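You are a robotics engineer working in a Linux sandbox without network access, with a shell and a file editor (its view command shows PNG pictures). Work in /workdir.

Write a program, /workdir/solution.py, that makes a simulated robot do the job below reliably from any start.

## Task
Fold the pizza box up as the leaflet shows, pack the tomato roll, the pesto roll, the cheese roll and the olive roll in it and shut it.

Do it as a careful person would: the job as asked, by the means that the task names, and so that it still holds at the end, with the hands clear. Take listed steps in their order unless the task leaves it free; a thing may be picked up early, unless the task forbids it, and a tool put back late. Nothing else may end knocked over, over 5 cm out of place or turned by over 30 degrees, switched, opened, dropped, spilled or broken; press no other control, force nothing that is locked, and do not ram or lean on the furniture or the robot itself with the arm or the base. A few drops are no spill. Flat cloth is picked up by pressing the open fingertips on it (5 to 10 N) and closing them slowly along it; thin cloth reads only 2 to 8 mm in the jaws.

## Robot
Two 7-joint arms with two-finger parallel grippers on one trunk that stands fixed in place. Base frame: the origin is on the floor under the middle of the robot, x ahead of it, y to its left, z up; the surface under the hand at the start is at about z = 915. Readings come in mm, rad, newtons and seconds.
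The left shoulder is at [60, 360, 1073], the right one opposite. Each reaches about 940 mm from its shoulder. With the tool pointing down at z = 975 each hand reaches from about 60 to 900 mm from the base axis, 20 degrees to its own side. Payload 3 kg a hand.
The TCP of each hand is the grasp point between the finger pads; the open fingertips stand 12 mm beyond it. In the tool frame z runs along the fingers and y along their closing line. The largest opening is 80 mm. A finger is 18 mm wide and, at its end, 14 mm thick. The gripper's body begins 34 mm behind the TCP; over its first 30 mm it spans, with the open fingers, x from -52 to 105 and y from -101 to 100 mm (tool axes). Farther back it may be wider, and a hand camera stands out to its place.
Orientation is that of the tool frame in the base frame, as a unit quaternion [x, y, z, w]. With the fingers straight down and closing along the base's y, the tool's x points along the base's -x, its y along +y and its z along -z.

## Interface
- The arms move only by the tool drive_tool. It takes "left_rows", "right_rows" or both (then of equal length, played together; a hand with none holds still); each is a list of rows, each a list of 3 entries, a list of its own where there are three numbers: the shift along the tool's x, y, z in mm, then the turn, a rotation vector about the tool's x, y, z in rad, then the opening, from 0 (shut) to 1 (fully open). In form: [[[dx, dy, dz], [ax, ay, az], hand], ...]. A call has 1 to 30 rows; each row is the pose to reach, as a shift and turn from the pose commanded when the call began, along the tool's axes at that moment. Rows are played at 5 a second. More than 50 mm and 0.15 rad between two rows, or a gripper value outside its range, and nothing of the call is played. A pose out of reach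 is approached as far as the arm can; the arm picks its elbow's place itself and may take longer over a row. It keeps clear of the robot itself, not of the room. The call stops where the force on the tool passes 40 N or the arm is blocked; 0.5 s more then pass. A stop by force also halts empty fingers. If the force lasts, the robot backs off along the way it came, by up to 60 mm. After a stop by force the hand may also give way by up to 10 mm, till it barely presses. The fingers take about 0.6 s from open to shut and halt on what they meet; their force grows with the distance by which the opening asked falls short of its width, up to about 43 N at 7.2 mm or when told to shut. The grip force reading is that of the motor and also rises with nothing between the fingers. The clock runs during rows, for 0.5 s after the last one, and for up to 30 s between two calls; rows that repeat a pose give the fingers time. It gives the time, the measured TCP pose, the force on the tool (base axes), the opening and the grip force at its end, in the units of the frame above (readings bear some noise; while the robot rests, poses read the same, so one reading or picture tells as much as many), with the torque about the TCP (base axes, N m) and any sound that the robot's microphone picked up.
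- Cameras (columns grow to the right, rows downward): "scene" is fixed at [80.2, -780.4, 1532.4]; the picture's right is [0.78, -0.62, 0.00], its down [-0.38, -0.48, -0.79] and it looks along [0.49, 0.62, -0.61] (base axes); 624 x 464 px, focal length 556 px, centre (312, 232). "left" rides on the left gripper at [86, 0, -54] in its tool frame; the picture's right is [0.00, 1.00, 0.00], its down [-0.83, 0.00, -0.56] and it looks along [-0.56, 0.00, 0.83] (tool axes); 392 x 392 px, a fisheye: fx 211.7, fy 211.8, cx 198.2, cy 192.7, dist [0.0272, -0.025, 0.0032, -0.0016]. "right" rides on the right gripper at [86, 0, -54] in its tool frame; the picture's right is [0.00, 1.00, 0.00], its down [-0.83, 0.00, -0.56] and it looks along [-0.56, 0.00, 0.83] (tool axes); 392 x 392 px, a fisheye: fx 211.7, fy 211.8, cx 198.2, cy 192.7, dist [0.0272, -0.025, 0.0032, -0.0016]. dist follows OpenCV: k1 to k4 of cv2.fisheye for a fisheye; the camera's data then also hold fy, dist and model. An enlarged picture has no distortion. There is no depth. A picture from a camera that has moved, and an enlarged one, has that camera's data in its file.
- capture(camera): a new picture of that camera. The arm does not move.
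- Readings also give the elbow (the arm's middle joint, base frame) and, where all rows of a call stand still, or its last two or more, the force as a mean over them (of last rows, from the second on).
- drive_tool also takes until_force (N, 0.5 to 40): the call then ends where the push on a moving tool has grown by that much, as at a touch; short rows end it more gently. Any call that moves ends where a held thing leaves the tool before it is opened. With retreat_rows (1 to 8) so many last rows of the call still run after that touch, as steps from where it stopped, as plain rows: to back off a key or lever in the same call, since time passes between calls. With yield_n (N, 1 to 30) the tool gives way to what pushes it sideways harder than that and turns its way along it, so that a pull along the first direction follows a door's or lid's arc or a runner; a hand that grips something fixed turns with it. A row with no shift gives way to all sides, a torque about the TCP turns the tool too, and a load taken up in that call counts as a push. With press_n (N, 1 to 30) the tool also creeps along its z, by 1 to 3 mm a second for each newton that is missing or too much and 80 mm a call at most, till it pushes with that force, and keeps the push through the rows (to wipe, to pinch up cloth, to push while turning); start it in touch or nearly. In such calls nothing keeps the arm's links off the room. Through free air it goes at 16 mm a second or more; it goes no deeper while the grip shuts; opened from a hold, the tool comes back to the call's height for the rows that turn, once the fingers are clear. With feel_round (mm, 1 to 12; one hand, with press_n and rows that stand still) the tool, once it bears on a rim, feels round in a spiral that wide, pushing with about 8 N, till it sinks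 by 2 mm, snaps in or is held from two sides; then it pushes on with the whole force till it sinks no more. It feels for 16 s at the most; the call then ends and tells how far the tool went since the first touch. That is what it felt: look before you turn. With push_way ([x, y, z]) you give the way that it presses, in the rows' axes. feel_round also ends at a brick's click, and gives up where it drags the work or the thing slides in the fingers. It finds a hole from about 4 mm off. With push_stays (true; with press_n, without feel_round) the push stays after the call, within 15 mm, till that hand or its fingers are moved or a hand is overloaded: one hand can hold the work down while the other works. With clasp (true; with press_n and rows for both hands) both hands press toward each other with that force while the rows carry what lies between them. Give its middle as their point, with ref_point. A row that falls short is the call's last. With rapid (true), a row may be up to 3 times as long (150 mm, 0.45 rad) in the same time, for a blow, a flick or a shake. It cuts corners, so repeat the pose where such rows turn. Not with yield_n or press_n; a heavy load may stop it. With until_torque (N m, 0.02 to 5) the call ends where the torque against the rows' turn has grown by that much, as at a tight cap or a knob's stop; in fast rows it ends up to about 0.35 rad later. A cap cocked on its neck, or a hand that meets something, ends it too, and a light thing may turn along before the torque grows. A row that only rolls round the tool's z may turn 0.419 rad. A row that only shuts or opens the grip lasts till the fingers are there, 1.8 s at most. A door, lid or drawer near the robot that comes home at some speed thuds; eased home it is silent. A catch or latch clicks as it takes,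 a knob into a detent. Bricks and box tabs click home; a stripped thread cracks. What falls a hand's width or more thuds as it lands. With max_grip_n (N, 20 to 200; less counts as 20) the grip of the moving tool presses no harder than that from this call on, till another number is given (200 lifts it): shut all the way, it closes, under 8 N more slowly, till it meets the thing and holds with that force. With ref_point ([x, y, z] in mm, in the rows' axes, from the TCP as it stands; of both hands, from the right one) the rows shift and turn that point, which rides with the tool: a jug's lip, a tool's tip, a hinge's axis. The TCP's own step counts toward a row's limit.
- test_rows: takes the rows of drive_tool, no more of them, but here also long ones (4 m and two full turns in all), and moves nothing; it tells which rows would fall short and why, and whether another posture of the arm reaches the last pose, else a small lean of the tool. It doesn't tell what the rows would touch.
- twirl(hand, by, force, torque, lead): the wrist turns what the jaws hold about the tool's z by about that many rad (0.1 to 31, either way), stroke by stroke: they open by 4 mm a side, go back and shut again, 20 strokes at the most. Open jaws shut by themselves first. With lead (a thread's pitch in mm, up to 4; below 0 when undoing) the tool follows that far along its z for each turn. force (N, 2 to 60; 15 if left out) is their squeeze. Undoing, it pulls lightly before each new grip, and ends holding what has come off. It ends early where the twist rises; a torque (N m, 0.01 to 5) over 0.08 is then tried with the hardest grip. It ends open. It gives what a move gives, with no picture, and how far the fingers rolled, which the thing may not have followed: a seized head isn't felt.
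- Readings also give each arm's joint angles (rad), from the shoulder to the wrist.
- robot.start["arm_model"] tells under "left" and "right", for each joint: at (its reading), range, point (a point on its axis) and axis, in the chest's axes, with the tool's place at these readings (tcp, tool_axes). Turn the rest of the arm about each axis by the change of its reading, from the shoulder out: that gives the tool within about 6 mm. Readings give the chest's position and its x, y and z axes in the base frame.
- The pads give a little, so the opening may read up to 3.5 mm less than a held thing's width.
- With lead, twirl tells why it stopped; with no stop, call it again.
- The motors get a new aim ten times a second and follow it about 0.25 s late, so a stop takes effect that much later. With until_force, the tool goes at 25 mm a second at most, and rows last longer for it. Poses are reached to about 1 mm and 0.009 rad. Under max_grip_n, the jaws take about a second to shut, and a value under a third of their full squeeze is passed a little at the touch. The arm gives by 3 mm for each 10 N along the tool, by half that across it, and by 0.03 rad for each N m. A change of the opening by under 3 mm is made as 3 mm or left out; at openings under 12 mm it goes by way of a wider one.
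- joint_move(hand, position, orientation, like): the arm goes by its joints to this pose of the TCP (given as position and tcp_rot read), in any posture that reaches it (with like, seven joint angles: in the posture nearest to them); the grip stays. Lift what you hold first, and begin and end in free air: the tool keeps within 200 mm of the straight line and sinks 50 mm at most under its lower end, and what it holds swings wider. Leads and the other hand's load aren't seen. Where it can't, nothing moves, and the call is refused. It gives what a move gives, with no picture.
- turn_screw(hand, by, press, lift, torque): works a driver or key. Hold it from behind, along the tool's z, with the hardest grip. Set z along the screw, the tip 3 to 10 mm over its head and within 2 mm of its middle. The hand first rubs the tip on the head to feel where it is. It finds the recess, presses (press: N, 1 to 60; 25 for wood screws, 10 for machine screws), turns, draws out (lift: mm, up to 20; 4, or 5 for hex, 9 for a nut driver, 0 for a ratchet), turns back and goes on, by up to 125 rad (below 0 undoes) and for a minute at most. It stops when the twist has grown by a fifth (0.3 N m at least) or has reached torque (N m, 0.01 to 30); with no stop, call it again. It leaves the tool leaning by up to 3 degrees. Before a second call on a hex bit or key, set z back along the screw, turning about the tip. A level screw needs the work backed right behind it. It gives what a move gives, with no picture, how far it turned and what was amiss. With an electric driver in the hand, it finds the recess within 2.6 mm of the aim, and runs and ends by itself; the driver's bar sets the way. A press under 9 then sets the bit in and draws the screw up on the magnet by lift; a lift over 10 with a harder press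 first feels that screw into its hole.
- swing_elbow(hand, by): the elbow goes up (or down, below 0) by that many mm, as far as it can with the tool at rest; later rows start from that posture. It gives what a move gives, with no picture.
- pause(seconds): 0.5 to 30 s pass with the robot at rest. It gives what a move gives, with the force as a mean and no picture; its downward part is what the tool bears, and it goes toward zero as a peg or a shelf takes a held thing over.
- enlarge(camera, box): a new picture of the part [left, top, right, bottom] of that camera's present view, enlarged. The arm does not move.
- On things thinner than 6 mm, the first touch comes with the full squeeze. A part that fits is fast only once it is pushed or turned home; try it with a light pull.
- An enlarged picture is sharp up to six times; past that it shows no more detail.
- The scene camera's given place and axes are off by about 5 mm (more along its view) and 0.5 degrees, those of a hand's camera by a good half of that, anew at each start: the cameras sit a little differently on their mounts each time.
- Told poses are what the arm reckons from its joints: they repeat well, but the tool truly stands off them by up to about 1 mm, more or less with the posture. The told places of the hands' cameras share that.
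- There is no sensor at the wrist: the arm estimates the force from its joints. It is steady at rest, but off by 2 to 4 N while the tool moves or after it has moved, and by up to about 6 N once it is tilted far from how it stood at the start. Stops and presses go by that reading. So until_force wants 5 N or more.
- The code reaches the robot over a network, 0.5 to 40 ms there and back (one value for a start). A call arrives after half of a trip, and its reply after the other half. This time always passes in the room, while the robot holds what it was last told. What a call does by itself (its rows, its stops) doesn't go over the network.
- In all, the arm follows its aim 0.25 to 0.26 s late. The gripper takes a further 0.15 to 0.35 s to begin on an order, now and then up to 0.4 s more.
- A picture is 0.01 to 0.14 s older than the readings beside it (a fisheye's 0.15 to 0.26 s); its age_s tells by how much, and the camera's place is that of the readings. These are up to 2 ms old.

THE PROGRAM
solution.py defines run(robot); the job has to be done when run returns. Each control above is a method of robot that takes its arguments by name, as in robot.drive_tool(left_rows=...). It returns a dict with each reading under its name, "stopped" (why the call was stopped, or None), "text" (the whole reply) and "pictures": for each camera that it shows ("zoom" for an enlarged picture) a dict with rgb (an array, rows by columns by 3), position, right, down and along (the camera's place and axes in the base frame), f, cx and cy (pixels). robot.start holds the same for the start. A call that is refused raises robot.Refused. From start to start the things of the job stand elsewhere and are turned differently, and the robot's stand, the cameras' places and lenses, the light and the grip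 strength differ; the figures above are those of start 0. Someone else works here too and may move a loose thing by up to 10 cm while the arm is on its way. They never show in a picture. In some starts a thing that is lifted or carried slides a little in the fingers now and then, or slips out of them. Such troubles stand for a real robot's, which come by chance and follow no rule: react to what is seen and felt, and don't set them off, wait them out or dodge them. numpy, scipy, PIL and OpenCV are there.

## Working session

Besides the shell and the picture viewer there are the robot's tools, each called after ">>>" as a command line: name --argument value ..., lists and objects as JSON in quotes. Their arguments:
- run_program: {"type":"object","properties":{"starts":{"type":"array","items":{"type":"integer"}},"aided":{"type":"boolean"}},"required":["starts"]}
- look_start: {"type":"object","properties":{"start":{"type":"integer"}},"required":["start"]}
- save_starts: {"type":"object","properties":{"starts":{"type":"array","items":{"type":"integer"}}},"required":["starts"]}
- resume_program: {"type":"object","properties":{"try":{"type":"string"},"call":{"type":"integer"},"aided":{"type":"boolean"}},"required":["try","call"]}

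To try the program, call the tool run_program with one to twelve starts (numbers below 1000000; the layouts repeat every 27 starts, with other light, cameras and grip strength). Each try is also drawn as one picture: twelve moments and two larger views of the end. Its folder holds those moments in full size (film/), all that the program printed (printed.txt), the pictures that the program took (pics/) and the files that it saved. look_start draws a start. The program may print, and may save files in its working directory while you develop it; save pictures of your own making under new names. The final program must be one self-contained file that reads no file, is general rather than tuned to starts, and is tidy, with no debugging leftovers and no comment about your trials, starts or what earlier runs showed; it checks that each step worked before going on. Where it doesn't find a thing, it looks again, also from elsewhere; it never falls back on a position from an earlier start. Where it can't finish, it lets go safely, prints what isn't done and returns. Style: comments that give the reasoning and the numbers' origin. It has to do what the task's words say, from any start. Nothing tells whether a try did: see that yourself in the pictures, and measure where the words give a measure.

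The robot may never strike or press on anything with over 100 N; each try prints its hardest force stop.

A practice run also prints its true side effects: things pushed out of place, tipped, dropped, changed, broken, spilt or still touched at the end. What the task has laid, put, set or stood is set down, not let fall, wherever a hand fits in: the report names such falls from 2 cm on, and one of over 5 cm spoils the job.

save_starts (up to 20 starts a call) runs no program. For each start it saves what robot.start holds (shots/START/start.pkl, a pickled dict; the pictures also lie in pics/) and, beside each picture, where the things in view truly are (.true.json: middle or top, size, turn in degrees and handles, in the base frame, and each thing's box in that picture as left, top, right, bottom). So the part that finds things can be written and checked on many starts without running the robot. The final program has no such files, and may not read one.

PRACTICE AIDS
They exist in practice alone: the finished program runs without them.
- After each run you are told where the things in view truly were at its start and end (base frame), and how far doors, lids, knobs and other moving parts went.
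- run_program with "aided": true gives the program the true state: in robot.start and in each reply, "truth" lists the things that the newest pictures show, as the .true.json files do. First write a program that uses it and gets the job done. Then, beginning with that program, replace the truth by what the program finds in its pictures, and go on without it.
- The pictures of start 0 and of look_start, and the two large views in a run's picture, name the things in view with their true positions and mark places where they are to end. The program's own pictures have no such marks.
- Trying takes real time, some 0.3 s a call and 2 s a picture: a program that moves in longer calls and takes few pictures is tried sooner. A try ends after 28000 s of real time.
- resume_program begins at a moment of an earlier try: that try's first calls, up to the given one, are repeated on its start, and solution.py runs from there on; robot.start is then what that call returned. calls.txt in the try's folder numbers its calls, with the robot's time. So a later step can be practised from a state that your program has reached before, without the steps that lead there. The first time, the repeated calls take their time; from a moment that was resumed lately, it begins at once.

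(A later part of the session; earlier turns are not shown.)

View /workdir/pics/final_101.png

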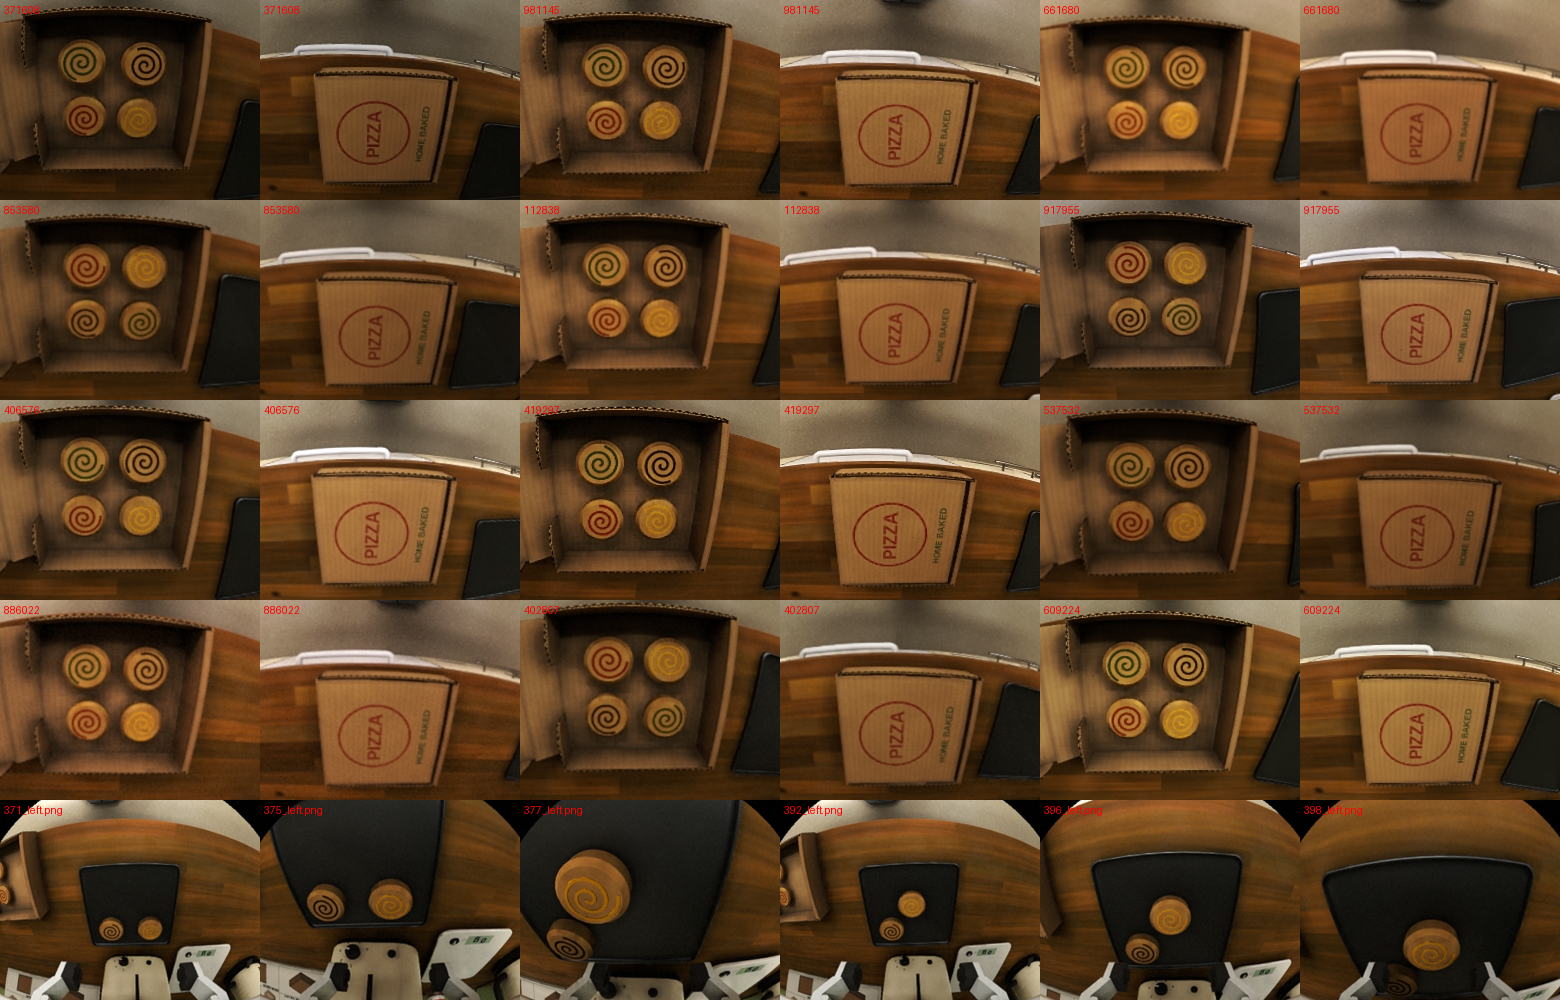

